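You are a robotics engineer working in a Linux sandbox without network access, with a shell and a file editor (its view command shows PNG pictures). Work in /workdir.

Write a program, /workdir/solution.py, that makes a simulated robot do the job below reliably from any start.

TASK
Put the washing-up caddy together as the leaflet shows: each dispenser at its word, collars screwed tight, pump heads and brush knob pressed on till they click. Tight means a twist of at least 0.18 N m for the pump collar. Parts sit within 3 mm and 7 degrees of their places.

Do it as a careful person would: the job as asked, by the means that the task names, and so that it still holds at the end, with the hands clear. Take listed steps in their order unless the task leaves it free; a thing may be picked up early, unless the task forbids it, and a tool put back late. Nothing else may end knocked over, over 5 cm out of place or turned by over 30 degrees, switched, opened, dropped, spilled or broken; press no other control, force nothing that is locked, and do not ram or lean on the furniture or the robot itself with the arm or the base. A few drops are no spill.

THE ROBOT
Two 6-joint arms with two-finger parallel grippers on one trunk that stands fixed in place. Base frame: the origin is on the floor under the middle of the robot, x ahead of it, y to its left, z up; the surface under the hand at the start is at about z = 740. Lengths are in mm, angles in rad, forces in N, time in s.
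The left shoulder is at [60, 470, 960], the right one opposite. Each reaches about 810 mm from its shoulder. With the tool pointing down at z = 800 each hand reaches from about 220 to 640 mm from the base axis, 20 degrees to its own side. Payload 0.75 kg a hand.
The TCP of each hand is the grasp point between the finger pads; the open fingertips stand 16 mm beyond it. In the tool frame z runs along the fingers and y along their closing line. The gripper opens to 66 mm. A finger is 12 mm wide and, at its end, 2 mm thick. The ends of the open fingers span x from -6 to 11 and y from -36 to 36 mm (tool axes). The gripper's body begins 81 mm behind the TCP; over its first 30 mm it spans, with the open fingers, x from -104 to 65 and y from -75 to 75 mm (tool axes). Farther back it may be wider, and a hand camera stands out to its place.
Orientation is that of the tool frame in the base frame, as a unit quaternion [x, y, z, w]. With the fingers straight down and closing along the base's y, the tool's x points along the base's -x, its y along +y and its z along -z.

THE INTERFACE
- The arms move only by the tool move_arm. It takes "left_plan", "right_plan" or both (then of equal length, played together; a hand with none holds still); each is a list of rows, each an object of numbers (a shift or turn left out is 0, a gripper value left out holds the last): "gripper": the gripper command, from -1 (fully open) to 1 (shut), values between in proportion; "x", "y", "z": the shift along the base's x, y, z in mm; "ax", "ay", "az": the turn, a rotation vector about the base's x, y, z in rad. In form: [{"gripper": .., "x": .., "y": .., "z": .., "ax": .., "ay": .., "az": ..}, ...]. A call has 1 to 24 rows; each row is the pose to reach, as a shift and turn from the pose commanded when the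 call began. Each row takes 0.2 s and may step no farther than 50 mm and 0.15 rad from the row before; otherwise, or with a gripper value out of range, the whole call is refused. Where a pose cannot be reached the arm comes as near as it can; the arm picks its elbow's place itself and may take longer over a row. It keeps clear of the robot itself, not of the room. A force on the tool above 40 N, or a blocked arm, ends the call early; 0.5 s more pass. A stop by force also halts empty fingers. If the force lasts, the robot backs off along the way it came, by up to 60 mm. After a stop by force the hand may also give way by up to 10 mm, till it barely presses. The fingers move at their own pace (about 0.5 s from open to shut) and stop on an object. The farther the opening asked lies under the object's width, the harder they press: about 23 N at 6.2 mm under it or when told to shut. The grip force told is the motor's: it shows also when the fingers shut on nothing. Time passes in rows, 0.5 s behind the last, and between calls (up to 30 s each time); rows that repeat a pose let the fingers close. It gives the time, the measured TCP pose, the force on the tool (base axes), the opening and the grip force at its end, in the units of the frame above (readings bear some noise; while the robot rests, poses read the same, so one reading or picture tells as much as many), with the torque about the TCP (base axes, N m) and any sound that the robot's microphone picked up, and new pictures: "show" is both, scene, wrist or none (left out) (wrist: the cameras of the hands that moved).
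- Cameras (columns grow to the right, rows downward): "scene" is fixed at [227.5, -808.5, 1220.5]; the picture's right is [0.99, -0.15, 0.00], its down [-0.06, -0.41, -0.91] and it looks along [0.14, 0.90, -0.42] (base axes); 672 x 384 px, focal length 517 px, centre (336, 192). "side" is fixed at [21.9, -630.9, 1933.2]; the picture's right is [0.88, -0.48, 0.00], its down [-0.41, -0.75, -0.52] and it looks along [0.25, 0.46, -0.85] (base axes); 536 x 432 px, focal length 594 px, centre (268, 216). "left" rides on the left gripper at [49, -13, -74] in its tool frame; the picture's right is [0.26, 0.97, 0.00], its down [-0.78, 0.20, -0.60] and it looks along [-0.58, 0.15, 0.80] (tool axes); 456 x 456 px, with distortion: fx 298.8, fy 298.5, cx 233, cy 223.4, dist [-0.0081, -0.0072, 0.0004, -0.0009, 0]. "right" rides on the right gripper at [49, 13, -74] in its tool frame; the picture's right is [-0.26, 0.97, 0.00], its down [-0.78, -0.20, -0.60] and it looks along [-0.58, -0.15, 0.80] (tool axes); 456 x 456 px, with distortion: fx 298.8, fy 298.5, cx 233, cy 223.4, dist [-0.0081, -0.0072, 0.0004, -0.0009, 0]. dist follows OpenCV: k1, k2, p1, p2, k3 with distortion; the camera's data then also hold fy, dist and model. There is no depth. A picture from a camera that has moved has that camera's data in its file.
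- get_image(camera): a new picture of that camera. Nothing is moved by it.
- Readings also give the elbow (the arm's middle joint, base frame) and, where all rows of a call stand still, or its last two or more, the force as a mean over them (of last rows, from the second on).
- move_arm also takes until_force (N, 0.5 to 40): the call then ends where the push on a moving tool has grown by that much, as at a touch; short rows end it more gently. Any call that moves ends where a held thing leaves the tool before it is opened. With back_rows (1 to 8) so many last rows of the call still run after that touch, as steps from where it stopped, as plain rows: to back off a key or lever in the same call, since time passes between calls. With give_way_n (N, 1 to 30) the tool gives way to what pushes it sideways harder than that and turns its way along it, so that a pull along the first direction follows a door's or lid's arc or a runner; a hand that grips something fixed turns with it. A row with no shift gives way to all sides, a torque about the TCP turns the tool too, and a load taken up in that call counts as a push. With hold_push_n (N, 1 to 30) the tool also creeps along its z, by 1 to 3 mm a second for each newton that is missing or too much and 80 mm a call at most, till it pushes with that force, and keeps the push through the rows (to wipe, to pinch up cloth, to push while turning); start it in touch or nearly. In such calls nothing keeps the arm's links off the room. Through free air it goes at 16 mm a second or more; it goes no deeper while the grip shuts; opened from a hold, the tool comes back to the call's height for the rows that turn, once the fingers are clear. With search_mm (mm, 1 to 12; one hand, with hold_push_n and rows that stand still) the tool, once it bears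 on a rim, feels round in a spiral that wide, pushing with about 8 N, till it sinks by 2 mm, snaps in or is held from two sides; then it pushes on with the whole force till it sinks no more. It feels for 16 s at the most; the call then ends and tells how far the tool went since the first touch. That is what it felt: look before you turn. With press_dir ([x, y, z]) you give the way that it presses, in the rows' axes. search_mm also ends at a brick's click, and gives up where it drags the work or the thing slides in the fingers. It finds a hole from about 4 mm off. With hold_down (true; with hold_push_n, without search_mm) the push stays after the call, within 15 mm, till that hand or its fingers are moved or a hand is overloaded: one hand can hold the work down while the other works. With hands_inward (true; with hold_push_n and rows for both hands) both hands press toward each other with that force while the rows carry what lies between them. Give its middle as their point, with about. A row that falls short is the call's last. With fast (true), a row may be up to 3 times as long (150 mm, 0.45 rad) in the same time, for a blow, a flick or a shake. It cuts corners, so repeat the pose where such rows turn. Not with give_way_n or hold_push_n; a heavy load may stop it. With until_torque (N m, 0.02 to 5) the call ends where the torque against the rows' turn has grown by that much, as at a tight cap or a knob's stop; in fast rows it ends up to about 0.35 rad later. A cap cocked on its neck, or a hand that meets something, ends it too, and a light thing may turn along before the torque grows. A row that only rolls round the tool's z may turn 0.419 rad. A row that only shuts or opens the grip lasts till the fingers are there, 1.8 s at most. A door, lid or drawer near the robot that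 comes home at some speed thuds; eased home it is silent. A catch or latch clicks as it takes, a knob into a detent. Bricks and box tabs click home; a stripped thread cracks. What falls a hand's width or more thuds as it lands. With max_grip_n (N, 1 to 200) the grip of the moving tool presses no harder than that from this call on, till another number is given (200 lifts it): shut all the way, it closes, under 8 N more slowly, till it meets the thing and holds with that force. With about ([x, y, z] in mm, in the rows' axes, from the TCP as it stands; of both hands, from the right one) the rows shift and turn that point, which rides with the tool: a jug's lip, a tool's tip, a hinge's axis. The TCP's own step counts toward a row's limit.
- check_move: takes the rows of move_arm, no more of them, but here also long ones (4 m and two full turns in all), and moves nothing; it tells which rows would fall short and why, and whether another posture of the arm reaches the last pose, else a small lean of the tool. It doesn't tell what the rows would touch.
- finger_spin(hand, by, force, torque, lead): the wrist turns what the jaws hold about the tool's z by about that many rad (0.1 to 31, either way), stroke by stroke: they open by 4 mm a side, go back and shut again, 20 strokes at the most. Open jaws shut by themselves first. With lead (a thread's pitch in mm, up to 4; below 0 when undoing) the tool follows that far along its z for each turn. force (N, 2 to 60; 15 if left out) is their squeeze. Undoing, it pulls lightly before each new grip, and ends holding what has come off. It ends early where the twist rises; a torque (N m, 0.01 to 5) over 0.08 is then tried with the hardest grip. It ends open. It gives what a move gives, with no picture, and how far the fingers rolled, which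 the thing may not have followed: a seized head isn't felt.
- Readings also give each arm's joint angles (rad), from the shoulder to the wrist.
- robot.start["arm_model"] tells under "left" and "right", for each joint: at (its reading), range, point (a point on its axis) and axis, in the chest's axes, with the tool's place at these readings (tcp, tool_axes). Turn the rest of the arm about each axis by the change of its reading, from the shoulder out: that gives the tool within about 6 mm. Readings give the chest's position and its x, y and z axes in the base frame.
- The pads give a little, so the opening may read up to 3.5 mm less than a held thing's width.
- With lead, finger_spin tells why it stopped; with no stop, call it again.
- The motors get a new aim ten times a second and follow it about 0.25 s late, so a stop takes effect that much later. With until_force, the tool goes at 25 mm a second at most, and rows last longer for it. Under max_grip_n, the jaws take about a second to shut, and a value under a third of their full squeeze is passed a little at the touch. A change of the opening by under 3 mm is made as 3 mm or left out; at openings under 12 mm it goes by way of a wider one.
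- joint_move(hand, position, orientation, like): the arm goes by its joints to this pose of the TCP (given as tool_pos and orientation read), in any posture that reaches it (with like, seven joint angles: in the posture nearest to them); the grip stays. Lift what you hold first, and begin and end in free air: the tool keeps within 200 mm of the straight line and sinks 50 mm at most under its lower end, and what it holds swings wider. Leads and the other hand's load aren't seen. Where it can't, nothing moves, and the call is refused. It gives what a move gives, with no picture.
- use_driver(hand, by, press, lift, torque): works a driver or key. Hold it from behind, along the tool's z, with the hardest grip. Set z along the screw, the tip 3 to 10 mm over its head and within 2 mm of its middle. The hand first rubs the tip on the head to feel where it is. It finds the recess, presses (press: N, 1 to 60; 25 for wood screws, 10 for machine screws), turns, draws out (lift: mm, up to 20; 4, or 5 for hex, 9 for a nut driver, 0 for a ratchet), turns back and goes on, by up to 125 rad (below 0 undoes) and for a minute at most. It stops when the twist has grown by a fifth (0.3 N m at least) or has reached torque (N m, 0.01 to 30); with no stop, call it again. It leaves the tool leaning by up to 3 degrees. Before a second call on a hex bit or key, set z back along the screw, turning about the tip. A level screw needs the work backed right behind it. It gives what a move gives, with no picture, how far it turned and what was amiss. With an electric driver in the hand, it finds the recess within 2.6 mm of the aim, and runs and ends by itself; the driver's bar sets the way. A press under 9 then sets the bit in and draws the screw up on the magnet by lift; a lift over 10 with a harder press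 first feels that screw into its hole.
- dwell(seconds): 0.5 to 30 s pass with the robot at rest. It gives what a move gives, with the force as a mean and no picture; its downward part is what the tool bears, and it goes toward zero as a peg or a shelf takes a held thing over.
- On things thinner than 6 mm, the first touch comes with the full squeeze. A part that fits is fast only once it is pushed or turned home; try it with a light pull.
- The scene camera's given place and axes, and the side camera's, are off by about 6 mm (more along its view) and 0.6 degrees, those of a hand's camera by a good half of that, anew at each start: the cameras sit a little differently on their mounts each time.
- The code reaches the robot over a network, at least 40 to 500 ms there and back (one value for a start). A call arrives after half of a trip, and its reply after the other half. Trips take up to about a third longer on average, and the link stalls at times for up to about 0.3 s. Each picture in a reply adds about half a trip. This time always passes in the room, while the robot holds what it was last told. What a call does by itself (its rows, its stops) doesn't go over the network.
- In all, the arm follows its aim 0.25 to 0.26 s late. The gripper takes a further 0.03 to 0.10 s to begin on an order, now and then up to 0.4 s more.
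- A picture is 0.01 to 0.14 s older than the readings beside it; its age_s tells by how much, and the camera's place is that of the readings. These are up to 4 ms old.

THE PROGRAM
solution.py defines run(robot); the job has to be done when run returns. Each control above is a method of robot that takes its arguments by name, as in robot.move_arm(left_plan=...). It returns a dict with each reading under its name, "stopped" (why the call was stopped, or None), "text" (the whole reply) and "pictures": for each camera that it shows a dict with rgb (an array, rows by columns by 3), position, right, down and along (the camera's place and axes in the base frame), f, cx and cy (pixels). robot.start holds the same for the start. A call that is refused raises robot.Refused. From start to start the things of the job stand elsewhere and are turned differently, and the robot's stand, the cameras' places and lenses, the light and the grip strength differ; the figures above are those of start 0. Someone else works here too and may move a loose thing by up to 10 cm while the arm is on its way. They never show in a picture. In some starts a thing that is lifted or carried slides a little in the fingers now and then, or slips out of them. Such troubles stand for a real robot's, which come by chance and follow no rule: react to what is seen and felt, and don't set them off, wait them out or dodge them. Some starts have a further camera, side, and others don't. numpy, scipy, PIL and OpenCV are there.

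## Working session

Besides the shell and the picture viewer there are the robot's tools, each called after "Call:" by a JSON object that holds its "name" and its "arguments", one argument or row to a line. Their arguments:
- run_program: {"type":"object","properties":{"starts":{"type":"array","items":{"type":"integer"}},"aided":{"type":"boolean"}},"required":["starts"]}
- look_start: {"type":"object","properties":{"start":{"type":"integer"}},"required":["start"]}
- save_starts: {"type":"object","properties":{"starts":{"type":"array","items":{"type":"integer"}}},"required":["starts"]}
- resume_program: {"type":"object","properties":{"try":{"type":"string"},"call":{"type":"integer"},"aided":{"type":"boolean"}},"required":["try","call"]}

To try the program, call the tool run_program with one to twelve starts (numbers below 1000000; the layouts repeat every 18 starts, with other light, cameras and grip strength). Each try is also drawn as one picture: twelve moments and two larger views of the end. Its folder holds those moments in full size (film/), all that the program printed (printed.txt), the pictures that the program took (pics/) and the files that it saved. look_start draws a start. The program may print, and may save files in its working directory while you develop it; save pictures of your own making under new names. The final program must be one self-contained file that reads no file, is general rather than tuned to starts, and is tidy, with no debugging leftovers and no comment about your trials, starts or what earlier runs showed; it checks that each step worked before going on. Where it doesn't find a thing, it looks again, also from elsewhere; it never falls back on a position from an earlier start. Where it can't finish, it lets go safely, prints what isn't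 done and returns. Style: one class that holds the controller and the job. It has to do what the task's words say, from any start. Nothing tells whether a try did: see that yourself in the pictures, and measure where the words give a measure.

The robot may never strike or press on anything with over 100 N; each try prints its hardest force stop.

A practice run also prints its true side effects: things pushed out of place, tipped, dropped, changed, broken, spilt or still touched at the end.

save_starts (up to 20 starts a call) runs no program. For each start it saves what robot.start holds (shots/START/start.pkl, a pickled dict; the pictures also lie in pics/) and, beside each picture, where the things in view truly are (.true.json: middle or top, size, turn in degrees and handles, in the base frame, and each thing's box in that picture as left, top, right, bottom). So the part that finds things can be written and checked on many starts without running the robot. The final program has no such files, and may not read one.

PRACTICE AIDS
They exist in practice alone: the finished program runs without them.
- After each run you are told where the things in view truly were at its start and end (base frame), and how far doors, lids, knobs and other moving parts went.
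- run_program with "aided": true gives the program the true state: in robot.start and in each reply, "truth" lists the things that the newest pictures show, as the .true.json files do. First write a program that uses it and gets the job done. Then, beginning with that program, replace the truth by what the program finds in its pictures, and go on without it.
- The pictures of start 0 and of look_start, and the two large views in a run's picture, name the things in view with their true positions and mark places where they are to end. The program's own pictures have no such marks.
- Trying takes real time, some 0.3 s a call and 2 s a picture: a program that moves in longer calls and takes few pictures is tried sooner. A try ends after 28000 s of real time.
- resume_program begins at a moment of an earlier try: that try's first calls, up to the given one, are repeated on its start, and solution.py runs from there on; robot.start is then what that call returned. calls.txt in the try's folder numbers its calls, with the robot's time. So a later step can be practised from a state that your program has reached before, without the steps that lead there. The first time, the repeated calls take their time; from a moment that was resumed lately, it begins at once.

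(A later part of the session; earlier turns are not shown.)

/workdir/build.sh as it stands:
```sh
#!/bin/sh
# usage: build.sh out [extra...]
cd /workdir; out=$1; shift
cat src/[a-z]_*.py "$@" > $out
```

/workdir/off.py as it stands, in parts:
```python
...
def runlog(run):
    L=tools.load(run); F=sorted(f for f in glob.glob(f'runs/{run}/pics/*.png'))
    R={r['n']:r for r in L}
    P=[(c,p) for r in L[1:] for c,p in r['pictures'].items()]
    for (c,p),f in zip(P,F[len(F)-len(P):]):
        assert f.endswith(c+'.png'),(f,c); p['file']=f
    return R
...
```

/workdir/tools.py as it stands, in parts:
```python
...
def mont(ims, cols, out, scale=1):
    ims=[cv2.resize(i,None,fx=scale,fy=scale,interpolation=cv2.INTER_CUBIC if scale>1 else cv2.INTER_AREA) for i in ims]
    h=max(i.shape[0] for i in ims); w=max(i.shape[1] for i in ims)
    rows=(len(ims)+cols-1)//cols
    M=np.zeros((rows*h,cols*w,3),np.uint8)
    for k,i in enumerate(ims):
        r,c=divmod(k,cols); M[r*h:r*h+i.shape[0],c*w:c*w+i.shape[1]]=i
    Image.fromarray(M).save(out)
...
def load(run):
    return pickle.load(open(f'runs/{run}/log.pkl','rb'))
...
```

```bash
cd /workdir && cat src/b_shapes.py
```

```text
# ---------------------------------------------------------------- shapes

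def lathe(profile, x=0, sides=32):
    """Rings of points round an upright axis, from (radius, height) pairs."""
    angles = np.arange(sides) * 2 * np.pi / sides
    circle = np.c_[np.cos(angles), np.sin(angles)] * (1 + (np.pi / sides) ** 2 / 3)
    return np.array([np.c_[circle * radius + [x, 0], np.full(sides, z)] for radius, z in profile])


def prism(profile, x=0, y=0, bevel=0):
    """Rectangular rings of points, from (half length, half width, height) triples."""
    rings = []
    for a, b, z in profile:
        cut = min(bevel, a, b)
        half = np.array([(a, b - cut), (a - cut, b), (cut - a, b), (-a, b - cut)] if bevel else [(a, b), (-a, b)])
        rings.append(np.c_[np.r_[half, -half] + [x, y], np.full(2 * len(half), z)])
    return np.array(rings)


def box(a, b, low, high, y=0, bevel=0):
    sides = [(a - bevel, b - bevel, low), (a, b, low + bevel), (a, b, high - bevel), (a - bevel, b - bevel, high)]
    return prism([(0, 0, low)] + (sides if bevel else sides[1:3]) + [(0, 0, high)], 0, y, bevel)


def well(x, a, b, top):
    rim = [(4.1, 10.4), (4.1, top), (0, top - 2), (0, 10.4)]
    return prism([(a + out, b + out, z) for out, z in rim], x)


def mesh(lofts, crease=62):
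    """Faces and edges over stacks of rings; an edge sharper than the crease shows as a line."""
    corners, faces, edges, sides = [], [], [], []
    for loft in lofts:
        rings, count = loft.shape[:2]
        first_corner, first_face = sum(map(len, corners)), sum(map(len, faces))
        ring, place = np.mgrid[:rings - 1, :count]
        here, beside = ring * count + place, ring * count + (place + 1) % count
        corners.append(loft.reshape(-1, 3))
        faces.append(first_corner + np.dstack([here, beside, beside + count, here + count]).reshape(-1, 4))
        edges.append(first_corner + np.r_[np.dstack([beside, beside + count]),
                                          np.dstack([here, beside])[1:]].reshape(-1, 2))
        sides.append(first_face + np.r_[np.dstack([here, beside]),
                                        np.dstack([here, here - count])[1:]].reshape(-1, 2))
    corners, faces, edges, sides = map(np.concatenate, (corners, faces, edges, sides))
    quads, ends = corners[faces], corners[edges]
    spans = np.cross(quads[:, 2] - quads[:, 0], quads[:, 3] - quads[:, 1])
    normals = unit(spans)
    fold = (normals[sides[:, 0]] * normals[sides[:, 1]]).sum(1)
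    real = (fold < 0.9999) & (length(normals[sides]).min(1) > 0.5) & (length(ends[:, 0] - ends[:, 1]) > 1e-3)
    middle = (corners.min(0) + corners.max(0)) / 2
    return Record(quads=quads, normals=normals, levels=(normals * quads.mean(1)).sum(1), ends=ends[real],
                  sides=sides[real], sharp=fold[real] < np.cos(np.radians(crease)), areas=length(spans) / 2,
                  middle=middle, radius=length(corners - middle).max())


def outline(shape, eye, step):
    """Points and directions along the edges that face the eye, about one step of angle apart."""
    facing = (shape.normals @ eye > shape.levels)[shape.sides].sum(1)
    start, end = shape.ends[(facing == 1) | ((facing == 2) & shape.sharp)].swapaxes(0, 1)
    sight = (start + end) / 2 - eye
    spans = length(np.cross(end - start, sight)) / length(sight) ** 2
    passed = np.cumsum(spans)
    marks = np.arange(step / 2, spans.sum(), step)
    edge = np.searchsorted(passed[:-1], marks)
    along = (end - start)[edge]
    return end[edge] - along * ((passed[edge] - marks) / spans[edge])[:, None], unit(along)


def hides(shape, frame, points):
    """Which of the points a shape hides; all is given as seen from the camera."""
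    hidden = np.zeros(len(points), bool)
    near = length(np.cross(unit(points), carry(frame, shape.middle))) < shape.radius
    if near.any():
        back = inverse(frame)
        eye, local = back[:3, 3], carry(back, points[near])
        front = shape.normals @ eye > shape.levels
        behind = local @ shape.normals[front].T < shape.levels[front] - 0.3
        quads = shape.quads[front] - eye
        for wall in np.cross(quads, np.roll(quads, -1, 1)).swapaxes(0, 1):
            behind &= (local - eye) @ wall.T <= 1e-3
        hidden[near] = behind.any(1)
    return hidden


def slab(a, b, low, high, x=0, y=0):
    """A box to keep clear of: middle, half sizes and the radius of its upright edges."""
    return [x, y, (low + high) / 2, a, b, (high - low) / 2, 0]


def drum(radius, low, high, x=0):
    return [x, 0, (low + high) / 2, radius, radius, (high - low) / 2, radius]


def walls(x, a, b, top):
    return [solid for sign in (-1, 1) for solid in (slab(2, b + 4, 10, top, x + sign * (a + 2)),
                                                    slab(a + 4, 2, 10, top, x, sign * (b + 2)))]


def gaps(solids, points):
    """The distance of each point from the nearest of the solids; below zero inside."""
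    over = abs(points[..., None, :] - solids[:, :3]) - solids[:, 3:6]
    flat = over[..., :2] + solids[:, 6:]
    across = length(np.maximum(flat, 0)) + np.minimum(flat.max(-1), 0) - solids[:, 6]
    outside = np.hypot(np.maximum(across, 0), np.maximum(over[..., 2], 0))
    return (outside + np.minimum(np.maximum(across, over[..., 2]), 0)).min(-1)


def skin(solids, step):
    """Points spread over the surfaces of the solids."""
    points = []
    for solid in np.array(solids, float):
        axes = [np.linspace(-1, 1, int(np.ceil(2 * half / step)) + 1) for half in solid[3:6]]
        grid = np.stack(np.meshgrid(*axes), -1).reshape(-1, 3)
        grid = grid[abs(grid).max(1) == 1]
        if solid[6]:
            grid[:, :2] = unit(grid[:, :2]) * abs(grid[:, :2]).max(1, keepdims=True)
        points.append(solid[:3] + grid * solid[3:6])
    return np.concatenate(points)


def finger_loft(sign):
    sections = [(0, 0, 18, 18, -80), (-22, 22, 9.5, 29, -80), (-22, 33.4, 7.6, 29, -61),
                (-22.8, 33.4, 6.7, 28.2, -51.7), (-20.75, 19.2, 5.3, 25.2, -37.9),
                (-1.73, 8.23, 0.1, 1.76, 16), (3, 3, 1, 1, 16)]
    loft = np.array([[(near, outer, z), (far, outer, z), (far, inner, z), (near, inner, z)]
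                     for far, near, inner, outer, z in sections])
    return loft[:, ::sign] * [1, sign, 1]


@lru_cache(64)
def finger_pair(opening):
    return Record(shape=mesh([finger_loft(sign) + [0, sign * opening / 2, 0] for sign in (1, -1)], 180))


FINGER_SKIN = np.concatenate([np.linspace(finger_loft(1)[5], finger_loft(1)[4], 10).reshape(-1, 3),
                              np.linspace(finger_loft(1)[3], finger_loft(1)[1], 4).reshape(-1, 3), [[3, 1.8, 16]]])
GRIPPER = np.array([slab(30, 75, -118, -81), slab(30, 26, -150, -92, -74), slab(14, 24, -92, -65, 51),
                    slab(34, 32, -235, -118)])
GRIPPER_SKIN = skin(GRIPPER, 22)
PAD = np.array([3.0, 0, 8])
ROUND = 24
NOTCH = 2 * np.pi / ROUND
NOTCHES = spin(2, np.arange(ROUND) * NOTCH)
TILTS = np.radians(np.r_[-165:-30:15, -30:70:5, 75:181:15])
DETOUR, RISKY = 1.0, 8.0


def hand_skin(opening):
    """Points on the gripper, and the room that each needs round it."""
    finger = FINGER_SKIN + [0, opening / 2, 0]
    return np.r_[finger, finger * [1, -1, 1], GRIPPER_SKIN], np.repeat([0, 7], [2 * len(finger), len(GRIPPER_SKIN)])


def hand_solids(opening):
    sections = FINGER_SKIN[:-1].reshape(-1, 4, 3) + [0, opening / 2, 0]
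    pieces = np.concatenate([sections[:-1], sections[1:]], 1)
    finger = np.c_[(pieces.max(1) + pieces.min(1)) / 2, np.ptp(pieces, axis=1) / 2, np.zeros(len(pieces))]
    return np.r_[finger, finger * [1, -1, 1, 1, 1, 1, 1], GRIPPER]


def hand_room(frame, own, other):
    """The room between a hand and another that has this pose relative to it, given their openings."""
    points, padding = hand_skin(other)
    return (gaps(hand_solids(own), carry(frame, points)) - 2 * padding).min()


def grip_at(point, width, closing="", handicap=0):
    """A place to hold a part; the fingers close along its x, y or z axis, or else any way across z."""
    frames = pose(point) @ spin(0, np.pi / 2 * (closing == "z")) @ NOTCHES
    square = abs(frames[:, "xyz".find(closing), 1]) > 0.999 if closing else np.ones(ROUND, bool)
    return Record(frames=frames, square=square, width=width, handicap=handicap)


def sort(lofts, solids, rims, turns, grips=(), rests=(), crease=62, swing=np.pi, apart=(7, 7), doubt=2.5, play=14,
         skews=(0,), rolls=(0,)):
    """A kind of part: its looks, its bulk, the level rims that show from above, its symmetry and its grips.

    Besides upright it can lie in its rests: spun about z, then tipped about y, by so many degrees.
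    The grasps are the tool's poses on the part, by slant, grip, azimuth and tilt. In all slants
    but the first the fingers, wider than the part by the play, meet it skewed or rolled by some
    notches, and turn it square as they close.
    """
    solids = np.array(solids, float)
    slants = [(skew, roll) for skew in skews for roll in rolls]
    grasps = np.array([[grip.frames[:, None] @ spin(2, skew * NOTCH) @ spin(0, roll * NOTCH)
                        @ pointing([0, 0, 0], 0, TILTS) @ pose(-PAD) for grip in grips] for skew, roll in slants])

    @lru_cache(8)
    def handicaps(*up):
        """What speaks against each grasp when this is the way up from the part.

        The hand comes straight down to an upright part, and else along its fingers.
        """
        out, erect = np.full(grasps.shape[:4], np.inf), up[2] == 1
        sideways, slope, down = np.moveaxis(-np.array(up) @ grasps[0, ..., :3, :3], -1, 0)
        tilt = np.arctan2(sideways, down)
        for index, grip in enumerate(grips):
            able = grip.square[:, None] & (abs(slope[index]) < 0.5) & (tilt[index] > -0.8) & (tilt[index] < 1.15)
            able[able] = gaps(solids, carry(grasps[0, index, able], hand_skin(grip.width + 5)[0])).min(-1) > 2.3
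            points, padding = hand_skin(min(grip.width + (play if erect else 10), 66))
            for slant, (skew, roll) in enumerate(slants if erect else slants[:1]):
                tools = grasps[slant, index, able]
                way = np.arange(0, 60, 6)[:, None, None, None] * (UP if erect else -tools[:, None, :3, 2])
                free = gaps(solids, carry(tools, points[padding == 0]) + way).min((0, 2)) > 2
                free &= (gaps(solids, carry(tools, points)) - padding).min(1) > 2
                out[slant, index, able] = np.where(free, grip.handicap + 0.7 * abs(skew) + 2 * abs(roll), np.inf)
        return out + (tilt < -0.53)

    return Record(shape=mesh(lofts, crease), solids=solids, towers=solids + [0, 0, -100, 0, 0, 100, 0],
                  skin=skin(solids, 14), rims=rims, turns=turns, swing=swing / turns, apart=apart, doubt=doubt,
                  rests=np.radians([(0, 0), *rests]), play=play, grasps=grasps, handicaps=handicaps,
                  widths=[grip.width for grip in grips])


def ring(radius, z, x=0):
    return lathe([(radius, z)], x, 24)[0]


def frame_of(a, b, z, x=0, y=0):
    return prism([(a, b, z)], x, y)[0]


GRID_BARS = np.linspace(-34.6, 34.6, 8)
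KINDS = {
    "base": sort(
        [prism([(140, 46, 0), (140, 46, 8.8), (138.3, 44.3, 10.5), (0, 0, 10.5)]),
         well(-108.1, 25.5, 25.5, 30.7), well(-42.1, 25.5, 25.5, 30.7), well(33.65, 33.8, 37.8, 40.6),
         lathe([(32.5, 10.4), (32.5, 18.2), (28.3, 17.6), (28.3, 10.4)], 105.6)],
        [slab(140, 46, 0, 10), drum(32.3, 10, 18, 105.8)]
        + walls(-108, 25.6, 25.6, 31) + walls(-42, 25.6, 25.6, 31) + walls(33.7, 33.8, 37.8, 41),
        [frame_of(139.5, 45.7, 10), frame_of(28, 28, 31, -108), frame_of(28, 28, 31, -42),
         frame_of(36, 40, 41, 33.7), ring(30, 18, 106)], 1, crease=50),
    "leaflet": sort(
        [carry(spin(1, 0.5), box(0.3, 210, 0, 298))],
        [slab(30, 215, 0, z + 20, 0.55 * z + 29) for z in range(0, 260, 20)],
        [np.array([[0, -210, 1], [0, 210, 1]])], 1, swing=0.3, apart=(7, 61), doubt=35),
    "block": sort([box(27.8, 59.8, 0, 72)], [slab(28, 60, 0, 72)], [frame_of(28, 60, 72)], 2),
    "bottle": sort(
        [box(25, 25, 0, 90.4, bevel=3.1), lathe([(12, 90.4), (12, 107), (11, 108), (9.4, 108), (9.4, 90.5)])],
        [slab(25, 25, 0, 90.5), drum(12, 90, 108)], [frame_of(24, 24, 90), ring(9, 108), ring(12, 108)], 4,
        [grip_at((0, 0, 103.5), 24), grip_at((0, 0, 80), 50, "x"), grip_at((0, 0, 80), 50, "y")], [(0, 90)]),
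    "pump": sort(
        [lathe([(0, -98), (2.3, -98), (2.3, -34), (8, -34), (8, 0), (11.4, 0), (11.4, 3.1), (5.8, 3.1),
                (5.8, 36), (4.8, 37), (0, 37)], sides=24)],
        [drum(2.3, -98, -34), drum(8, -34, 0), drum(11.4, 0, 3), drum(5.8, 3, 37)],
        [ring(5.7, 37), ring(11.4, 3)], ROUND, [grip_at((0, 0, 24), 12), grip_at((0, 0, -20), 16)], [(0, 85)],
        crease=40),
    "collar": sort([lathe([(0, 14), (12.9, 14), (12.9, 0), (16, 0), (16, 15.7), (15.05, 17), (6.6, 17), (6.6, 16.9)])],
                   [drum(16, 0, 17)], [ring(15, 17), ring(6.6, 17), ring(6.6, 17)], ROUND,
                   [grip_at((0, 0, 11), 32)], [(0, 90), (0, 180)], crease=50),
    "head": sort(
        [lathe([(0, 11), (5.9, 11), (5.9, 0), (10.4, 0), (10.4, 18.5), (8.9, 20), (0, 20)], sides=24),
         box(3.65, 12.5, 12.8, 19.1, -21.5, 0.8)],
        [drum(10.3, 0, 20), slab(3.7, 13, 14, 19, 0, -21.5)], [ring(10, 19), frame_of(3.6, 12, 19, 0, -22.5)], 1,
        [grip_at((0, 0, 12), 21), grip_at((0, -11.8, 14), 44.4, "y", 4.5)], [(0, 180), (11, 90), (169, 90)], crease=50),
    "grid": sort(
        [box(33.1, 2.6, 0, 6.1, y, 0.6) for y in GRID_BARS]
        + [prism([(33, 37, 0), (0, 0, 0)]), box(1.9, 35.8, 5, 42.5, 0, 0.6), box(4.95, 13.8, 41.1, 55.9, 0, 1.2)],
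        [slab(33, 37, 0, 5.6), slab(2, 35.5, 5, 42), slab(5, 14, 41, 56)],
        [frame_of(33, 2.6, 5, 0, y) for y in GRID_BARS] + [frame_of(5, 14, 56), frame_of(2, 35, 42)], 2,
        [grip_at((0, 0, 51), 10, "x"), grip_at((0, 0, 52.5), 27.6, "y")]
        + [grip_at((0, y, 32), 3.8, "x", 4.5) for y in (-27, 27)] + [grip_at((x, 5, 3), 6, "z", 4.5) for x in (-26, 26)],
        [(0, 116), (90, 90)], doubt=5),
    "bar": sort([box(12.5, 35.2, 0, 53.8, bevel=2)], [slab(12.5, 35, 0, 54)], [frame_of(12, 34.5, 53)], 2,
                [grip_at((0, y, 47), 25, "x", abs(y) / 60) for y in (-24, 0, 24)]
                + [grip_at((0, y, 27), 54, "z") for y in (-20, 20)], [(0, 90), (90, 90)],
                play=36, skews=(0, -1, 1, -2, 2), rolls=(0, -1, 1)),
    "dish": sort([lathe([(0, 0), (28, 0), (28, 23), (26.5, 24), (24.5, 24), (22.8, 21.6), (22.8, 5), (0, 5)])],
                 [drum(28, 0, 24)], [ring(28, 24), ring(22.7, 24)], ROUND, [grip_at((0, 0, 19), 56)],
                 [(0, 90), (0, 180)]),
    "brush": sort(
        [lathe([(0, 0), (21.2, 0), (21.2, 20.5), (22, 20.5), (22, 34), (20, 36), (5, 36), (5, 46.7), (3.8, 48),
                (0, 48)])],
        [drum(20.6, 0, 21), drum(22, 21, 36), drum(5, 36, 48)], [ring(22, 35), ring(4.9, 48)], ROUND,
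        [grip_at((0, 0, 31), 44)], [(0, 88), (0, 143)], crease=35),
    "knob": sort([lathe([(0, 12), (5.1, 12), (5.1, 0), (11.8, 0), (11.8, 15.6), (16, 15.6), (16, 26.8), (11.1, 32), (0, 32)])],
                 [drum(11.3, 0, 15), drum(16, 15, 32)], [ring(11, 32), ring(16, 27)], ROUND,
                 [grip_at((0, 0, 26), 32)], [(0, 76), (0, 90), (0, 180)], crease=30, play=18, rolls=(0, -1, 1)),
}

# Each part's kind, and its lightness, redness and blueness compared with the table.
PARTS = {
    "base": ("base", -0.55, -0.02, 0.04),
    "leaflet": ("leaflet", 0.25, 0.06, -0.12),
    "pump block": ("block", 0, 0.17, -0.21),
    "DISH dispenser": ("bottle", -0.25, -0.27, -0.29),
    "HANDS dispenser": ("bottle", 0.18, 0.07, -0.13),
    "soap": ("bar", -0.06, -0.28, 0.31),
    "brush": ("brush", 0.03, 0.16, -0.24),
    "knob": ("knob", -0.48, 0.55, -0.09),
    "grid": ("grid", 0.05, 0.02, -0.01),
    "dish": ("dish", 0.09, 0.02, -0.02),
    "pumice": ("bar", 0.15, 0.02, -0.04),
    "first head": ("head", -0.6, 0, 0.02),
    "second head": ("head", -0.6, 0, 0.02),
    "first collar": ("collar", -0.08, 0.03, -0.04),
    "second collar": ("collar", -0.08, 0.03, -0.04),
    "first pump": ("pump", 0.08, 0.02, -0.02),
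    "second pump": ("pump", 0.08, 0.02, -0.02),
}


def step(part, host, seat, mouths, finish=None, play=8):
    """A part goes to a seat on its host.

    On the way down it has to be aimed at each of the mouths: (its height over the seat, the
    level on the part that enters there). The fingers let go of it with the play.
    """
    return Record(part=part, host=host, seat=pose(seat), mouths=mouths, finish=finish, play=play)


STEPS = [
    step("DISH dispenser", "base", (-108.1, 0, 10), [(21, 0)]),
    step("HANDS dispenser", "base", (-42.1, 0, 10), [(21, 0)]),
    step("first pump", "DISH dispenser", (0, 0, 108), [(98, -98), (34, -34)]),
    step("second pump", "HANDS dispenser", (0, 0, 108), [(98, -98), (34, -34)]),
    step("first collar", "first pump", (0, 0, -4.4), [(41, 8), (24, 17)], "screw"),
    step("second collar", "second pump", (0, 0, -4.4), [(41, 8), (24, 17)], "screw"),
    step("first head", "first pump", (0, 0, 26.5), [(10.5, 0)], "press"),
    step("second head", "second pump", (0, 0, 26.5), [(10.5, 0)], "press"),
    step("grid", "base", (33.65, 0, 10), [(31, 0)]),
    step("pumice", "base", (14.8, 0, 16), [(50, 0), (25, 0)], "centre", 6),
    step("soap", "base", (52.5, 0, 16), [(50, 0), (25, 0)], "centre", 6),
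    step("dish", "base", (105.6, 0, 10), [(8, 0)]),
    step("brush", "dish", (0, 0, 5), [(19, 0)]),
    step("knob", "brush", (0, 0, 36), [(12, 0)], "press"),
]
STEP_OF = {step.part: step for step in STEPS}
# The pumps cannot stand on the table; they wait in their block.
HOLES = {name: step(name, "pump block", (0, y, 109), [(61, -98)]) for name, y in (("first pump", 30), ("second pump", -30))}
```

```bash
cd /workdir && python - <<'E'
import json,glob,numpy as np
job={'caddy base','dish soap dispenser','soap pump','hand soap dispenser','pump collar','pump head','drain grid','pumice block','laundry soap bar','brush dish','brush head','brush knob','pump block'}
for s in range(18):
    th={}
    for f in glob.glob(f'shots/{s}/pics/*.true.json'):
        for t in json.load(open(f))['things']:
            th[(t['name'],tuple(t['centre']))]=t
    J=np.array([t['centre'] for t in th.values() if t['name'] in job])
    oth=[t for t in th.values() if t['name'] not in job]
    print(s,'x',J[:,0].min(),J[:,0].max(),'y',J[:,1].min(),J[:,1].max(), [(t['name'],t['centre'],t['foot_top_z'][1]) for t in sorted(oth,key=lambda t:abs(t['centre'][1]))[:3]])
E
```

```text
0 x 309.0 622.0 y -288.0 367.0 []
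1 x 276.0 566.0 y -186.0 480.0 [('filter spout', [496.0, 576.0, 812.0], 876.0)]
2 x 290.0 550.0 y -232.0 337.0 []
3 x 300.0 615.0 y -373.0 224.0 []
4 x 303.0 638.0 y -339.0 295.0 []
5 x 284.0 592.0 y -368.0 311.0 []
6 x 303.0 620.0 y -309.0 261.0 [('link tube', [409.0, 372.0, 771.0], 794.0)]
7 x 296.0 570.0 y -285.0 309.0 []
8 x 331.0 605.0 y -337.0 331.0 []
9 x 309.0 627.0 y -263.0 360.0 []
10 x 318.0 615.0 y -243.0 403.0 [('plate hoop', [480.0, -675.0, 793.0], 839.0)]
11 x 309.0 632.0 y -360.0 235.0 []
12 x 304.0 619.0 y -297.0 304.0 []
13 x 310.0 678.0 y -297.0 279.0 []
14 x 350.0 670.0 y -215.0 408.0 [('link tube', [459.0, 521.0, 771.0], 794.0)]
15 x 326.0 668.0 y -312.0 277.0 [('plate hoop', [480.0, -685.0, 793.0], 839.0)]
16 x 348.0 666.0 y -311.0 276.0 [('link tube', [459.0, 421.0, 771.0], 794.0)]
17 x 286.0 600.0 y -205.0 394.0 [('link tube', [409.0, 572.0, 771.0], 794.0)]
```

```bash
cd /workdir && grep -n "plan pumice" -A40 runs/032_start38/log.txt | cut -c1-210 | head -70; grep -n "FLOOR" src/*.py | head; sed -n 1,189p src/a_geometry.py | grep -n "JOINT_\|SHOULDER\|TABLE" | head -20
```

```text
555:plan pumice left 4.1 tilt -30 slant [-0.  0.  0.] spot None relay False
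556- snap 480 left
557-  see pumice [0.72] [87] [ 0.49  0.36 -0.81 -0.1   0.21 -0.04]
558- snap 482 left
559-  see pumice [0.79] [114] [ 0.24 -0.42  0.04 -0.01  0.01 -0.09]
560-  grasp miss [-0.2  -1.43  0.62  0.38  0.04  0.23]
561-  width 24.1 25 33.1
562- snap 486 left
563-  see pumice [0.58 0.77] [123] [-0.38 -2.5  -6.27 -2.72  0.52 -1.21]
564-  easiest 3.0227900088299924
565-  !! 487 move_arm stopped in row 8 (left hand): the held thing left the tool; the commanded pose is now the measured one []
566-MISHAP stopped in row 8 (left hand): the held thing left the tool; the commanded pose is now the measured one
567- snap 491 left
568- snap 494 left
569- snap 497 left
570- snap 499 left
571- snap 501 left
572-  trials pumice [(0.23, 6, 90), (0.21, 4, 90), (0.21, 3, 90), (0.17, -3, 0), (0.18, -3, 90)] [245.78  63.72 775.  ]
573-pumice 0.23
574- snap 504 left
575- snap 506 left
576- snap 509 left
577- snap 511 left
578- snap 513 left
579- snap 516 left
580- snap 518 left
581- snap 522 right
582- snap 525 right
583- snap 528 right
584- snap 530 right
585- snap 532 right
586- snap 535 right
587- snap 537 right
588-  trials pumice [(0.15, -2, 89), (0.14, -3, 93), (0.15, -3, 90), (0.1, -4, 0), (0.13, -4, 90)] [204.44 163.17 751.97]
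589-  trials pumice [(0.14, -19, 91), (0.13, -22, 0), (0.11, -29, 93), (0.11, -31, 0), (0.11, -31, 4)] [501.48 224.55 874.74]
590-  trials pumice [(0.17, -4, 0), (0.17, -4, 2), (0.16, -6, 90), (0.12, -8, 90), (0.12, -9, 0)] [426.   -18.   820.52]
591-  trials pumice [(0.19, 1, 90), (0.17, -3, 5), (0.17, -4, 0), (0.16, -6, 88), (0.16, -6, 90)] [572.   75.  752.5]
592-  trials pumice [(0.16, -3, 90), (0.15, -4, 90), (0.15, -5, 90), (0.14, -5, 90), (0.14, -5, 91)] [336. 474. 775.]
593-  trials pumice [(0.14, -12, 90), (0.1, -12, 90), (0.1, -12, 90), (0.08, -13, 0), (0.04, -14, 0)] [518.   288.   818.25]
594-  trials pumice [(0.15, -6, 90), (0.14, -9, 90), (0.11, -13, 90), (0.11, -13, 90), (0.11, -14, 90)] [574.   213.   916.68]
595-  trials pumice [(0.24, 11, 6), (0.24, 9, 0), (0.23, 8, 8), (0.22, 5, 90), (0.22, 5, 90)] [592.   111.   851.34]
src/c_pictures.py:149:FLOOR = np.stack(np.meshgrid(np.arange(200, 800, CELL), np.arange(-500, 600, CELL), indexing="ij"), -1)
src/c_pictures.py:199:    heights = np.full(FLOOR.shape[:2], TABLE, np.float32)
src/c_pictures.py:201:        cv2.fillConvexPoly(heights, np.int32((quad[:, :2] - FLOOR[0, 0]) / CELL + 0.5)[:, ::-1], quad[:, 2].max())
src/c_pictures.py:207:    under = np.float32((cells - FLOOR[0, 0]) / CELL)[:, None, ::-1] + np.float32(points[:, 1::-1] / CELL)
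src/c_pictures.py:225:    total, weight = np.zeros(FLOOR.shape, np.float32), np.zeros(FLOOR.shape[:2], np.float32)
src/c_pictures.py:226:    plane = np.dstack([FLOOR, np.full(FLOOR.shape[:2], height)])[::4, ::4]
src/c_pictures.py:229:        cells = np.dstack(np.meshgrid(np.arange(FLOOR.shape[1]), np.arange(FLOOR.shape[0]))) / 4
src/c_pictures.py:256:    rows, columns = FLOOR.shape[:2]
src/c_pictures.py:268:    return [pose([*FLOOR[i, j], TABLE], [0, 0, best_yaw[i, j]]) for i, j in peaks]
src/d_sense.py:265:        cells = np.dstack([FLOOR, np.full(FLOOR.shape[:2], TABLE + 5)])
17:TABLE = 740.0
89:    return lean(frame) < 0.06 and frame[2, 3] < TABLE + 3
92:def upright(frame, height=TABLE):
115:SHOULDER = {hand: np.array([60.0, 470.0 * SIDE[hand], 960.0]) for hand in HANDS}
118:JOINT_LOW = np.array([-3.0, -1.7, 0.42, -2.0, 0.1, -2.95])
119:JOINT_HIGH = np.array([3.0, 1.215, 2.9, 2.0, 2.1, 2.95])
120:JOINT_MARGIN = np.array([0.06, 0.025, 0.06, 0.06, 0.06, 0.06])
133:    frames, frame = [], pose(SHOULDER[hand])
153:    wrist = tool[..., :3, 3] - TOOL * tool[..., :3, 2] - SHOULDER[hand]
184:    elbow, wrist = (((frames[i][..., :2, 3] - SHOULDER[hand][:2]) * ahead).sum(-1) for i in (2, 3))
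```

```bash
cd /workdir && cat src/c_pictures.py; python - <<'E'
import cv2,numpy as np
ims=[cv2.imread(f'runs/032_start38/pics/{n}_left.png') for n in (486,491,494,497,499,501)]
cv2.imwrite('v/a.png',np.vstack([np.hstack(ims[:3]),np.hstack(ims[3:])]))
E
```

```text
# ---------------------------------------------------------------- pictures

def make_view(picture, hand, joints, opening):
    logs = np.log(picture["rgb"].astype(np.float32) + 30)
    return Record(hand=hand, joints=joints, opening=opening, logs=cv2.GaussianBlur(logs, (0, 0), 0.7), fields={},
                  mask=np.ones(logs.shape[:2], np.float32), focal=np.array([picture["f"], picture.get("fy", picture["f"])]),
                  centre=np.array([picture["cx"], picture["cy"]]) - 0.5, dist=np.array(picture.get("dist", [0] * 5)).tolist())


def silhouette(views):
    """One view in which the fingers, which stay put in all the views, are black on white."""
    logs = np.median([view.logs for view in views], 0).mean(2)
    level = np.median(logs[:len(logs) // 3])
    return Record(**dict(vars(views[0]), logs=np.dstack([np.clip(logs, level - 0.5, level - 0.1)] * 3), fields={}))


def project(view, points):
    depth = np.maximum(points[..., 2], 1)
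    x, y = points[..., 0] / depth, points[..., 1] / depth
    k1, k2, p1, p2, k3 = view.dist
    out = np.minimum(x * x + y * y, 2)
    gain = 1 + out * (k1 + out * (k2 + out * k3))
    return np.stack([x * gain + 2 * p1 * x * y + p2 * (out + 2 * x * x),
                     y * gain + 2 * p2 * x * y + p1 * (out + 2 * y * y)], -1) * view.focal + view.centre


def in_picture(view, pixels):
    return ((pixels > 3) & (pixels < np.array(view.logs.shape[1::-1]) - 4)).all(-1)


def pick_up(image, pixels, border=cv2.BORDER_REPLICATE):
    """The image's values at a two-dimensional array of pixels."""
    return cv2.remap(image, pixels.astype(np.float32), None, cv2.INTER_LINEAR, borderMode=border)


def edge_field(view, blur):
    """At each pixel the strength of the edge, as a vector at twice the angle of its normal."""
    if 0 not in view.fields:
        dx, dy = cv2.Sobel(view.logs, -1, 1, 0) / 8, cv2.Sobel(view.logs, -1, 0, 1) / 8
        field = np.dstack([(dx * dx - dy * dy).mean(2), (2 * dx * dy).mean(2)])
        strength = np.maximum(np.sqrt(length(field)) - 0.004, 0)
        view.fields[0] = unit(field) * (strength / (strength + 0.02))[..., None]
    if blur not in view.fields:
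        field = view.fields[0]
        view.fields[blur] = cv2.GaussianBlur(field, (0, 0), blur) - 0.7 * cv2.GaussianBlur(field, (0, 0), 3 * blur + 2)
    return view.fields[blur]


def doubled(normals):
    return np.stack([normals[..., 0] ** 2 - normals[..., 1] ** 2, 2 * normals[..., 0] * normals[..., 1]], -1)


def trace(view, shape, frame, screens, step=4):
    """The visible marks on a shape's outline: place, pixel, normal, and how a motion shifts them along it."""
    local, along = outline(shape, inverse(frame)[:3, 3], step / view.focal[0])
    points = carry(frame, local)
    kept = np.flatnonzero(in_picture(view, project(view, points)) & (points[:, 2] > 10))
    for screen in screens:
        if len(kept):
            kept = kept[~hides(*screen, points[kept])]
    local, points = local[kept], points[kept]
    pixels = project(view, points)
    normals = unit(project(view, carry(frame, local + 0.1 * along[kept])) - pixels)[:, ::-1] * [1, -1]
    across = normals * view.focal / points[:, 2:]
    pull = np.c_[across, -(across * points[:, :2]).sum(1) / points[:, 2]] @ frame[:3, :3]
    return Record(local=local, pixels=pixels, normals=normals, slopes=np.c_[pull, np.cross(local, pull)],
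                  blur=0.15 * view.focal[0] / points[:, 2])


def edges_near(view, marks, reach):
    """The offsets and weights of the picture's edges along the normal of each mark."""
    steps = np.arange(-reach - 0.5, reach + 0.6, 0.5)
    line = marks.pixels[:, None] + steps[:, None] * marks.normals[:, None]
    aside = marks.normals[:, None, ::-1] * [1.5, -1.5]
    values = sum(pick_up(view.logs, line + k * aside) for k in (-1, 0, 1)) / 3
    rise = np.sqrt(((values[:, 2:] - values[:, :-2]) ** 2).mean(2))
    before, here, after = rise[:, :-2], rise[:, 1:-1], rise[:, 2:]
    peak = (here >= before) & (here > after) & (here > 0.012)
    offsets = steps[2:-2] + 0.25 * (before - after) / np.minimum(before - 2 * here + after, -1e-6)
    return np.where(peak, offsets, 0), np.where(peak, (here - 0.012) / (here + 0.04), 0)


def fit_outline(view, shape, frame, screens, spread, motion, rounds):
    """Fits a shape to a picture by a small motion of known covariance."""
    for widths in rounds:
        item = (shape, frame @ twist(motion))
        marks, begun = trace(view, *item, screens + [item]), motion
        if len(marks.local) < 10:
            return Record(motion=motion, quality=0, count=0)
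        offsets, strengths = edges_near(view, marks, int(2.5 * widths[0]) + 2)
        for width in widths:
            shifts, slack = marks.slopes @ (motion - begun), np.hypot(width, marks.blur)
            weights = strengths * np.exp(-0.5 * ((offsets - shifts[:, None]) / slack[:, None]) ** 2)
            total = weights.sum(1)
            misses = (weights * offsets).sum(1) / np.maximum(total, 1e-9) - shifts
            trust = total / (total + 0.03)
            weighted = marks.slopes.T * trust / (4 * slack ** 2)
            grip = weighted @ marks.slopes
            damping = np.linalg.inv(np.eye(6) + grip @ spread)
            news = damping @ weighted @ (misses + marks.slopes @ motion)
            motion = spread @ news
    hits = trust * np.exp(-0.6 * (misses / slack) ** 2) * pick_up(view.mask, marks.pixels[None])[0]
    return Record(motion=motion, news=news, gain=damping @ grip, count=len(hits), quality=hits.mean())


def search_outline(view, marks, frame, spread, count, random):
    """Likely motions of a shape whose place is known too roughly for a direct fit."""
    chosen = np.linspace(0, len(marks.local) - 1, 80).astype(int)
    values, vectors = np.linalg.eigh(spread)
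    root = vectors * np.sqrt(np.maximum(values, 0))
    scale = np.sqrt(((marks.slopes @ root) ** 2).mean(0))
    draws = 1.3 * random.standard_normal((count, 6))
    for blur, keep in ((3, count // 125 + 8), (2, count // 250 + 6), (1.2, 6), (1.2, 6)):
        pixels = project(view, carry(frame @ twist(draws @ root.T), marks.local[chosen]).astype(np.float32))
        match = pick_up(edge_field(view, blur), pixels, cv2.BORDER_CONSTANT) * doubled(marks.normals[chosen])
        best = draws[np.argsort(0.001 * (draws ** 2).sum(1) - match.sum(2).mean(1))[:keep]]
        jitter = np.minimum(0.45 * blur / np.maximum(scale, 1e-6), 0.5)
        draws = np.r_[best, np.repeat(best, 40, 0) + jitter * random.standard_normal((40 * keep, 6))]
    apart = [best[0]]
    for draw in best:
        if all(length((draw - other) * scale) > 3 for other in apart):
            apart.append(draw)
    return [root @ draw for draw in apart[:3]]


def best_fit(view, shape, frame, screens, spread, random):
    """A shape's fit, with a search first where its place is vague. None if it is out of sight."""
    marks = trace(view, shape, frame, screens + [(shape, frame)], 3)
    if len(marks.local) < 14:
        return None
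    vague = np.sqrt(np.mean((marks.slopes @ spread * marks.slopes).sum(1)))
    starts = [np.zeros(6)]
    if vague > 2.5:
        starts += search_outline(view, marks, frame, spread, int(min(25 * vague ** 2, 4000)), random)
    rounds = [(4, 3, 2), (2, 1.4, 1), (1, 0.7, 0.6)] if vague > 1.2 else [(1.5, 1.0, 0.7), (0.7, 0.6)]
    fits = [fit_outline(view, shape, frame, screens, spread, start, rounds) for start in starts]
    return max(fits, key=lambda fit: fit.quality * min(1, 1.6 * fit.count / len(marks.local)))


def facing_points(shape, frame, random):
    """Points spread over the faces of a shape that are turned to the camera."""
    sight = inverse(frame)[:3, 3] - shape.quads.mean(1)
    areas = np.maximum((unit(sight) * shape.normals).sum(1), 0) * shape.areas
    quads = shape.quads[random.choice(len(areas), 120, p=areas / areas.sum())]
    return carry(frame, (quads * random.dirichlet(np.ones(4), len(quads))[..., None]).sum(1))


CELL = 2.0
FLOOR = np.stack(np.meshgrid(np.arange(200, 800, CELL), np.arange(-500, 600, CELL), indexing="ij"), -1)


def free_mask(view, screens):
    """Where in the picture the fingers don't block the sight."""
    mask = np.ones(view.logs.shape[:2], np.float32)
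    for shape, frame in screens:
        for quad in project(view, carry(frame, shape.quads)):
            cv2.fillConvexPoly(mask, np.clip(quad, -2000, 2000).astype(np.int32), 0)
    return cv2.erode(mask, np.ones((13, 13)), borderValue=0)


def unexplained(view, screens):
    """A view without the edges that known shapes account for."""
    mask = view.mask.copy()
    for screen in screens:
        for pixel in trace(view, *screen, screens, 2).pixels:
            cv2.circle(mask, pixel.round().astype(int), 2, 0, -1)
    field = edge_field(view, 0) * (mask * free_mask(view, screens[:1]))[..., None]
    return Record(**dict(vars(view), mask=mask, fields={0: field}))


def showing(view, points, screens):
    """The colours, as logarithms, of those points that are in sight."""
    pixels = project(view, points)
    shown = in_picture(view, pixels)
    for screen in screens:
        shown &= ~hides(*screen, points)
    return pick_up(view.logs, pixels[None])[0, shown]


def coverage(view, camera, points):
    """How large a view shows the points."""
    local = carry(inverse(camera), points)
    return in_picture(view, project(view, local)) @ (1 / length(local))


def votes(view, camera, shape, frame, shifts):
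    """How many edges a shape's outline meets, for each shift of it in the room."""
    item = (shape, inverse(camera) @ frame)
    marks = trace(view, *item, [item], 6)
    if len(marks.local) == 0:
        return np.zeros(len(shifts))
    points = np.float32(shifts @ camera[:3, :3])[:, None] + np.float32(carry(item[1], marks.local))
    edges = pick_up(edge_field(view, 2), project(view, points), cv2.BORDER_CONSTANT)
    return edges.reshape(len(shifts), -1) @ np.float32(doubled(marks.normals)).ravel()


def relief(quads):
    """The height of the table, or of the highest of these faces, at each cell."""
    heights = np.full(FLOOR.shape[:2], TABLE, np.float32)
    for quad in quads[np.argsort(quads[..., 2].max(1))]:
        cv2.fillConvexPoly(heights, np.int32((quad[:, :2] - FLOOR[0, 0]) / CELL + 0.5)[:, ::-1], quad[:, 2].max())
    return heights


def landings(heights, points, cells):
    """How high the points have to be lifted to rest on a relief, when they are shifted to each of the cells."""
    under = np.float32((cells - FLOOR[0, 0]) / CELL)[:, None, ::-1] + np.float32(points[:, 1::-1] / CELL)
    return (pick_up(heights, under) - np.float32(points[:, 2])).max(1)


def distinct(frames, kind, count):
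    """The first few of these poses in which a kind of part looks different."""
    corners, chosen = skin(kind.solids, 30), []
    for frame in frames:
        points = carry(frame, corners)
        if all(length(points[:, None] - carry(other, corners)).min(1).max() > 5 for other in chosen):
            chosen.append(frame)
        if len(chosen) == count:
            break
    return chosen


def plan_view(sights, height, blur):
    """The edges of several (view, camera, mask) sights, laid on one level plane."""
    total, weight = np.zeros(FLOOR.shape, np.float32), np.zeros(FLOOR.shape[:2], np.float32)
    plane = np.dstack([FLOOR, np.full(FLOOR.shape[:2], height)])[::4, ::4]
    for view, camera, mask in sights:
        coarse = project(view, carry(inverse(camera), plane)).astype(np.float32)
        cells = np.dstack(np.meshgrid(np.arange(FLOOR.shape[1]), np.arange(FLOOR.shape[0]))) / 4
        pixels = pick_up(coarse, cells)
        seen = pick_up(mask, pixels, cv2.BORDER_CONSTANT) > 0.5
        field = pick_up(edge_field(view, blur), pixels)[seen]
        angle = np.arctan2(field[:, 1], field[:, 0]) / 2
        normals = np.c_[np.cos(angle), np.sin(angle)]
        level = np.stack([(pick_up(slope, cells)[seen] * normals).sum(1)
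                          for slope in np.gradient(coarse, axis=(0, 1))], -1)
        total[seen] += doubled(unit(level)) * length(field)[:, None]
        weight[seen] += 1
    return total / (weight[..., None] + min(len(sights) / 4, 2))


def rim_matches(kind, plane_at, area, count):
    """The upright poses within an area at which a kind's rims best match the edges on their planes."""
    points, normals = [], []
    extent = length(np.concatenate(kind.rims)[:, :2]).max()
    for rim in kind.rims:
        ahead = np.roll(rim, -1, 0) - rim
        for corner, edge in zip(rim, ahead):
            pieces = int(np.ceil(length(edge) / max(4, extent / 9)))
            points += [corner + edge * (k + 0.5) / pieces for k in range(pieces)]
            normals += [unit(np.array([edge[1], -edge[0], 0]))] * pieces
    points, normals = np.array(points), np.array(normals)
    margin = int(extent / CELL) + 2
    planes = {z: np.pad(plane_at(TABLE + z).transpose(2, 0, 1), ((0, 0), (margin, margin), (margin, margin)))
              for z in set(points[:, 2])}
    rows, columns = FLOOR.shape[:2]
    best, best_yaw = np.full((rows, columns), -1, np.float32), np.zeros((rows, columns))
    for yaw in np.arange(-kind.swing, kind.swing, max(3.5 / extent, 0.03)) if kind.turns < ROUND else [0]:
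        score = np.zeros((rows, columns), np.float32)
        cells = np.round(carry(spin(2, yaw), points)[:, :2] / CELL).astype(int) + margin
        for (i, j), z, weights in zip(cells, points[:, 2], doubled(carry(spin(2, yaw), normals)) / len(points)):
            for plane, weight in zip(planes[z], weights):
                score = cv2.scaleAdd(plane[i:i + rows, j:j + columns], weight, score)
        best_yaw[score > best] = yaw
        best = np.maximum(best, score)
    peaks = np.argwhere(area & (best > 0) & (best == cv2.dilate(best, np.ones(kind.apart))))
    peaks = peaks[np.argsort(-best[tuple(peaks.T)])[:count]]
    return [pose([*FLOOR[i, j], TABLE], [0, 0, best_yaw[i, j]]) for i, j in peaks]

[ WARN:0@0.028] global loadsave.cpp:275 findDecoder imread_('runs/032_start38/pics/486_left.png'): can't open/read file: check file path/integrity
[ WARN:0@0.028] global loadsave.cpp:275 findDecoder imread_('runs/032_start38/pics/491_left.png'): can't open/read file: check file path/integrity
[ WARN:0@0.028] global loadsave.cpp:275 findDecoder imread_('runs/032_start38/pics/494_left.png'): can't open/read file: check file path/integrity
[ WARN:0@0.028] global loadsave.cpp:275 findDecoder imread_('runs/032_start38/pics/497_left.png'): can't open/read file: check file path/integrity
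[ WARN:0@0.028] global loadsave.cpp:275 findDecoder imread_('runs/032_start38/pics/499_left.png'): can't open/read file: check file path/integrity
Traceback (most recent call last):
  File "<stdin>", line 3, in <module>
ValueError: all the input arrays must have same number of dimensions, but the array at index 0 has 1 dimension(s) and the array at index 2 has 3 dimension(s)
```

```bash
cd /workdir && cat off.py show.py t31.py; ls runs/032_start38/pics | grep png | awk -F_ '$1>480 && $1<510' | tr '\n' ' '
```

```text
import numpy as np, cv2, os, time, importlib, sys, tools
os.system('./build.sh job.py')
from job import *
np.set_printoptions(suppress=True,linewidth=200,precision=2)
def setup(run,tags=('survey',),cls=None):
    L=tools.load(run)
    J=(cls or CaddyJob)(Record(start=L[0]))
    V=[]
    for r in L[1:]:
        for c,p in (r.get('pictures') or {}).items():
            if c in HANDS and (tags is None or r['tag'].startswith(tags)):
                v=make_view(p,c,read_joints(c,r),r[c+'_grip_width']); v.rgb=p['rgb']; v.tag=r['tag']; V.append(v)
    T={}
    for r in L:
        for t in r.get('truth') or []: T.setdefault((t['name'],tuple(t['centre'])),t)
    return J,V,list(T.values())
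def overlay(J,v,k=2,extra=()):
    im=cv2.resize(v.rgb,None,fx=k,fy=k,interpolation=cv2.INTER_CUBIC)
    sc=J.screens(v)+list(extra)
    for it in sc:
        for p in trace(v,*it,sc,3).pixels: cv2.circle(im,tuple(np.round(((p+.5)*k-.5)*16).astype(int)),12,(255,0,255),-1,cv2.LINE_AA,4)
    return im
KN={'caddy base':'base','dish soap dispenser':'bottle','hand soap dispenser':'bottle','soap pump':'pump','pump collar':'collar','pump head':'head','drain grid':'grid','pumice block':'bar','laundry soap bar':'bar','brush dish':'dish','brush head':'brush','brush knob':'knob','pump block':'block'}
def tframe(t):
    f=pose([*t['centre'][:2],TABLE],[0,0,np.radians(t['yaw'])])
    if t['name']=='pump head': f=f@pose([0,12,0])
    if t['name']=='soap pump': f=raised(f,t['foot_top_z'][1]-37-TABLE)
    return f
import glob
def replies(run):
    L=tools.load(run); F=[f for f in sorted(glob.glob(f'runs/{run}/pics/*.png')) if not os.path.basename(f).startswith('000')]
    k=0
    for r in L[1:]:
        for c,p in r['pictures'].items():
            assert F[k].endswith(c+'.png'),(F[k],c); p['file']=F[k]; k+=1
    return L
def viewof(r,c):
    p=r['pictures'][c]; rgb=tools.rd(p['file']); v=make_view(dict(p,rgb=rgb),c,read_joints(c,r),r[c+'_grip_width']); v.rgb=rgb; return v
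def survey_views(run,cls=None):
    L=replies(run); J=(cls or CaddyJob)(Record(start=L[0]))
    V=[viewof(r,c) for r in L[1:] for c in r['pictures']][:14]
    V=[V[i+k] for i in range(7) for k in (0,7)]
    T={}
    for r in L[:32]:
        for t in r.get('truth') or []: T.setdefault((t['name'],tuple(t['centre'])),t)
    return J,V,list(T.values())
def gauge(J,T):
    P=[];Q=[]
    for n,p in J.parts.items():
        ts=[tframe(t)[:3,3] for t in T if KN.get(t['name'])==PARTS[n][0]]
        if ts and p.found:
            x=J.place(p)[:3,3]; t=min(ts,key=lambda t:length(t-x))
            if length(t-x)<25: P.append(x[0]+1j*x[1]); Q.append(t[0]+1j*t[1])
    P,Q=np.array(P),np.array(Q); r=((Q-Q.mean())*np.conj(P-P.mean())).sum(); r/=abs(r); t=Q.mean()-r*P.mean()
    return pose([t.real,t.imag,0],[0,0,np.angle(r)])
LEAF={0:(664,-23,4),1:(626,111,0),10:(683,89,1),11:(667,-112,0),14:(721,122,3),16:(725,-6,-3),2:(635,10,-1),3:(678,-74,0),4:(638,22,3),5:(632,-85,-2),6:(680,-103,0),8:(680,-34,2),9:(687,17,0),7:(652,20,0),12:(682,10,0),17:(680,160,3),13:(670,0,0),15:(670,0,0)}
TN={'caddy base':['base'],'dish soap dispenser':['DISH dispenser'],'hand soap dispenser':['HANDS dispenser'],'soap pump':['first pump','second pump'],'pump collar':['first collar','second collar'],'pump head':['first head','second head'],'drain grid':['grid'],'pumice block':['pumice'],'laundry soap bar':['soap'],'brush dish':['dish'],'brush head':['brush'],'brush knob':['knob'],'pump block':['pump block']}
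def ideal(s,cls=None):
    J=(cls or CaddyJob)(Record(start=tools.start(s)))
    T=tools.truth(s)
    for f in glob.glob(f'runs/011_start{s}/log.pkl'):
        T=T+[t for r in pickle.load(open(f,'rb')) for t in r.get('truth') or []]
    seen=[]
    for t in T:
        if (t['name'],t['centre']) in seen: continue
        seen.append((t['name'],t['centre']))
        for n in TN.get(t['name'],[]):
            if not J.parts[n].found: J.parts[n].frame=tframe(t); J.parts[n].found=True; break
    x,y,a=LEAF[s]; J.put_at(J.parts['leaflet'],pose([x,y,740],[0,0,np.radians(a)]),1)
    J.outline_work_area()
    return J
import pickle
import pickle, zlib
def load_state(J, blob):
    nodes, rest, n = pickle.loads(zlib.decompress(blob))
    for node, d in zip(J.nodes, nodes):
        vars(node).update(d); node.parent = J.nodes[d['parent']] if d['parent'] is not None else None
    vars(J).update(rest)
class Loud(CaddyJob):
    def note(self,*w): print(*w)
def runlog(run):
    L=tools.load(run); F=sorted(f for f in glob.glob(f'runs/{run}/pics/*.png'))
    R={r['n']:r for r in L}
    P=[(c,p) for r in L[1:] for c,p in r['pictures'].items()]
    for (c,p),f in zip(P,F[len(F)-len(P):]):
        assert f.endswith(c+'.png'),(f,c); p['file']=f
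    return R
def state(run,n,R=None,cls=Loud):
    R=R or runlog(run); s=int(run.split('start')[1])
    first=next(L for L in (pickle.load(open(p,'rb'))[0] for p in sorted(glob.glob(f'runs/*_start{s}/log.pkl'),reverse=True)) if L['clock']<0.5)
    J=cls(Record(start=first))
    f=[p for d in('st','ck') for p in glob.glob(f'runs/{run}/{d}/{n}.pkl')][0]
    load_state(J,open(f,'rb').read()); J.reading=R[n]
    c=[c for c in R[n]['pictures']]
    return J,(viewof(R[n],c[0]) if c else None)
def redo(J,v,*names):
    J.snap=lambda h:v
    J.look(v.hand,*[J.parts[n] for n in names])
def azimuth_of(tool): return np.arctan2(-tool[0, 1], tool[1, 1])
import re
def searches(pattern):
    out=[]
    for f in sorted(glob.glob(f'runs/{pattern}/log.txt')):
        run=f.split('/')[1]; txt=open(f).read()
        if not os.path.exists(f'runs/{run}/log.pkl'): continue
        for m in re.finditer(r'^== search (.*) call (\d+).*\n((?: snap \d+ \w+\n|  !!.*\n)+)',txt,re.M):
            ns=[int(x) for x in re.findall(r'snap (\d+)',m[3])]
            if len(ns)>=5: out.append((run,m[1],int(m[2]),ns[:5]))
    return out
def case(run,name,n,ns,cls=Loud):
    R=runlog(run); J,_=state(run,ns[-1],R,cls); V=[viewof(R[k],list(R[k]['pictures'])[0]) for k in ns]
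    part=J.parts[name]; place=carry(J.place(part),part.kind.shape.middle); J.review(V,J.known())
    T={(*t['centre'],t['tilt']) for k in ns for t in R[k].get('truth') or [] if name in TN.get(t['name'],[])}
    return J,V,part,place,T
def crops(J,V,point,half=60,k=2,lines=True):
    ims=[]
    for v in V:
        u=project(v,carry(inverse(J.place(J.cameras[v.hand],v)),np.array(point,float))).round().astype(int).clip(half,456-half)
        im=overlay(J,v,k) if lines else cv2.resize(v.rgb,None,fx=k,fy=k,interpolation=cv2.INTER_CUBIC)
        ims.append(im[(u[1]-half)*k:(u[1]+half)*k,(u[0]-half)*k:(u[0]+half)*k])
    return ims
# usage: show.py RUN n1[:focus,focus] n2 ...   raw crop and overlay (state as it was after the look)
from off import *
run=sys.argv[1]; R=runlog(run); ims=[]; opts=dict(a.split('=') for a in sys.argv[2:] if '=' in a)
k=float(opts.get('k',2)); x0,y0,x1,y1=eval(opts.get('box','90,60,370,340')); raw=int(opts.get('raw',0))
for a in sys.argv[2:]:
    if '=' in a: continue
    n,_,f=a.partition(':'); J,v=state(run,int(n),R); print(n)
    try: redo(J,v,*[x for x in f.split(',') if x])
    except Mishap as e: print(e)
    sl=np.s_[int(y0*k):int(y1*k),int(x0*k):int(x1*k)]
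    if raw: ims.append(cv2.resize(v.rgb,None,fx=k,fy=k,interpolation=cv2.INTER_CUBIC)[sl])
    if raw<2: ims.append(overlay(J,v,k)[sl])
tools.mont(ims,int(opts.get('cols',3)),'v/a.png'); print('ok')
from off import *
from multiprocessing import Pool
class Q(CaddyJob):
    out=''
    def note(s,*w): s.out+=' '.join(map(str,w))
def one(s):
    J,V,part,place,T=case(*s,cls=Q); t=time.time(); part.upset=not (s[0].endswith('start9') and s[2]==322); b=J.find_near(part,V,place)
    return f'{S.index(s)} {s[0][-7:]} {s[2]} {J.out} {b.frame[:3,2]} d={length((b.middle-place)[:2]):.0f} T={[tuple(map(int,x)) for x in T]} {time.time()-t:.0f}s'
S=searches(sys.argv[1])
for o in Pool(2).imap(one,[S[i] for i in eval(sys.argv[2])] if sys.argv[2:] else S): print(o,flush=True)
481_left.png 485_left.png 487_left.png 501_left.png 504_left.png 506_left.png 
```

```bash
cd /workdir && export OMP_NUM_THREADS=1 OPENBLAS_NUM_THREADS=1 && python - <<'E'
from off import *
run='032_start38'; R=runlog(run)
ims=[tools.rd(R[n]['pictures']['left']['file']) for n in (486,491,494,497,499,501)]
tools.mont(ims,3,'v/a.png')
for n in (486,487,491,494,497,499,501): print(n,R[n]['left_tool_pos'],[ (t['centre'],t['tilt']) for t in R[n].get('truth') or [] if t['name']=='pumice block'])
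print('ok')
E
```

```text
486 [328.8, 127.6, 818.6] [([346.0, 144.0, 791.0], 1)]
487 [328.8, 127.7, 979.6] [([217.0, 47.0, 752.0], 90)]
491 [387.3, 228.0, 908.6] [([217.0, 47.0, 752.0], 90)]
494 [319.5, 232.7, 909.7] [([217.0, 47.0, 752.0], 90)]
497 [216.2, 296.6, 909.5] [([217.0, 47.0, 752.0], 90)]
499 [266.6, 188.6, 911.1] [([217.0, 47.0, 752.0], 90)]
501 [263.5, 118.1, 908.3] [([217.0, 47.0, 752.0], 90)]
ok
```

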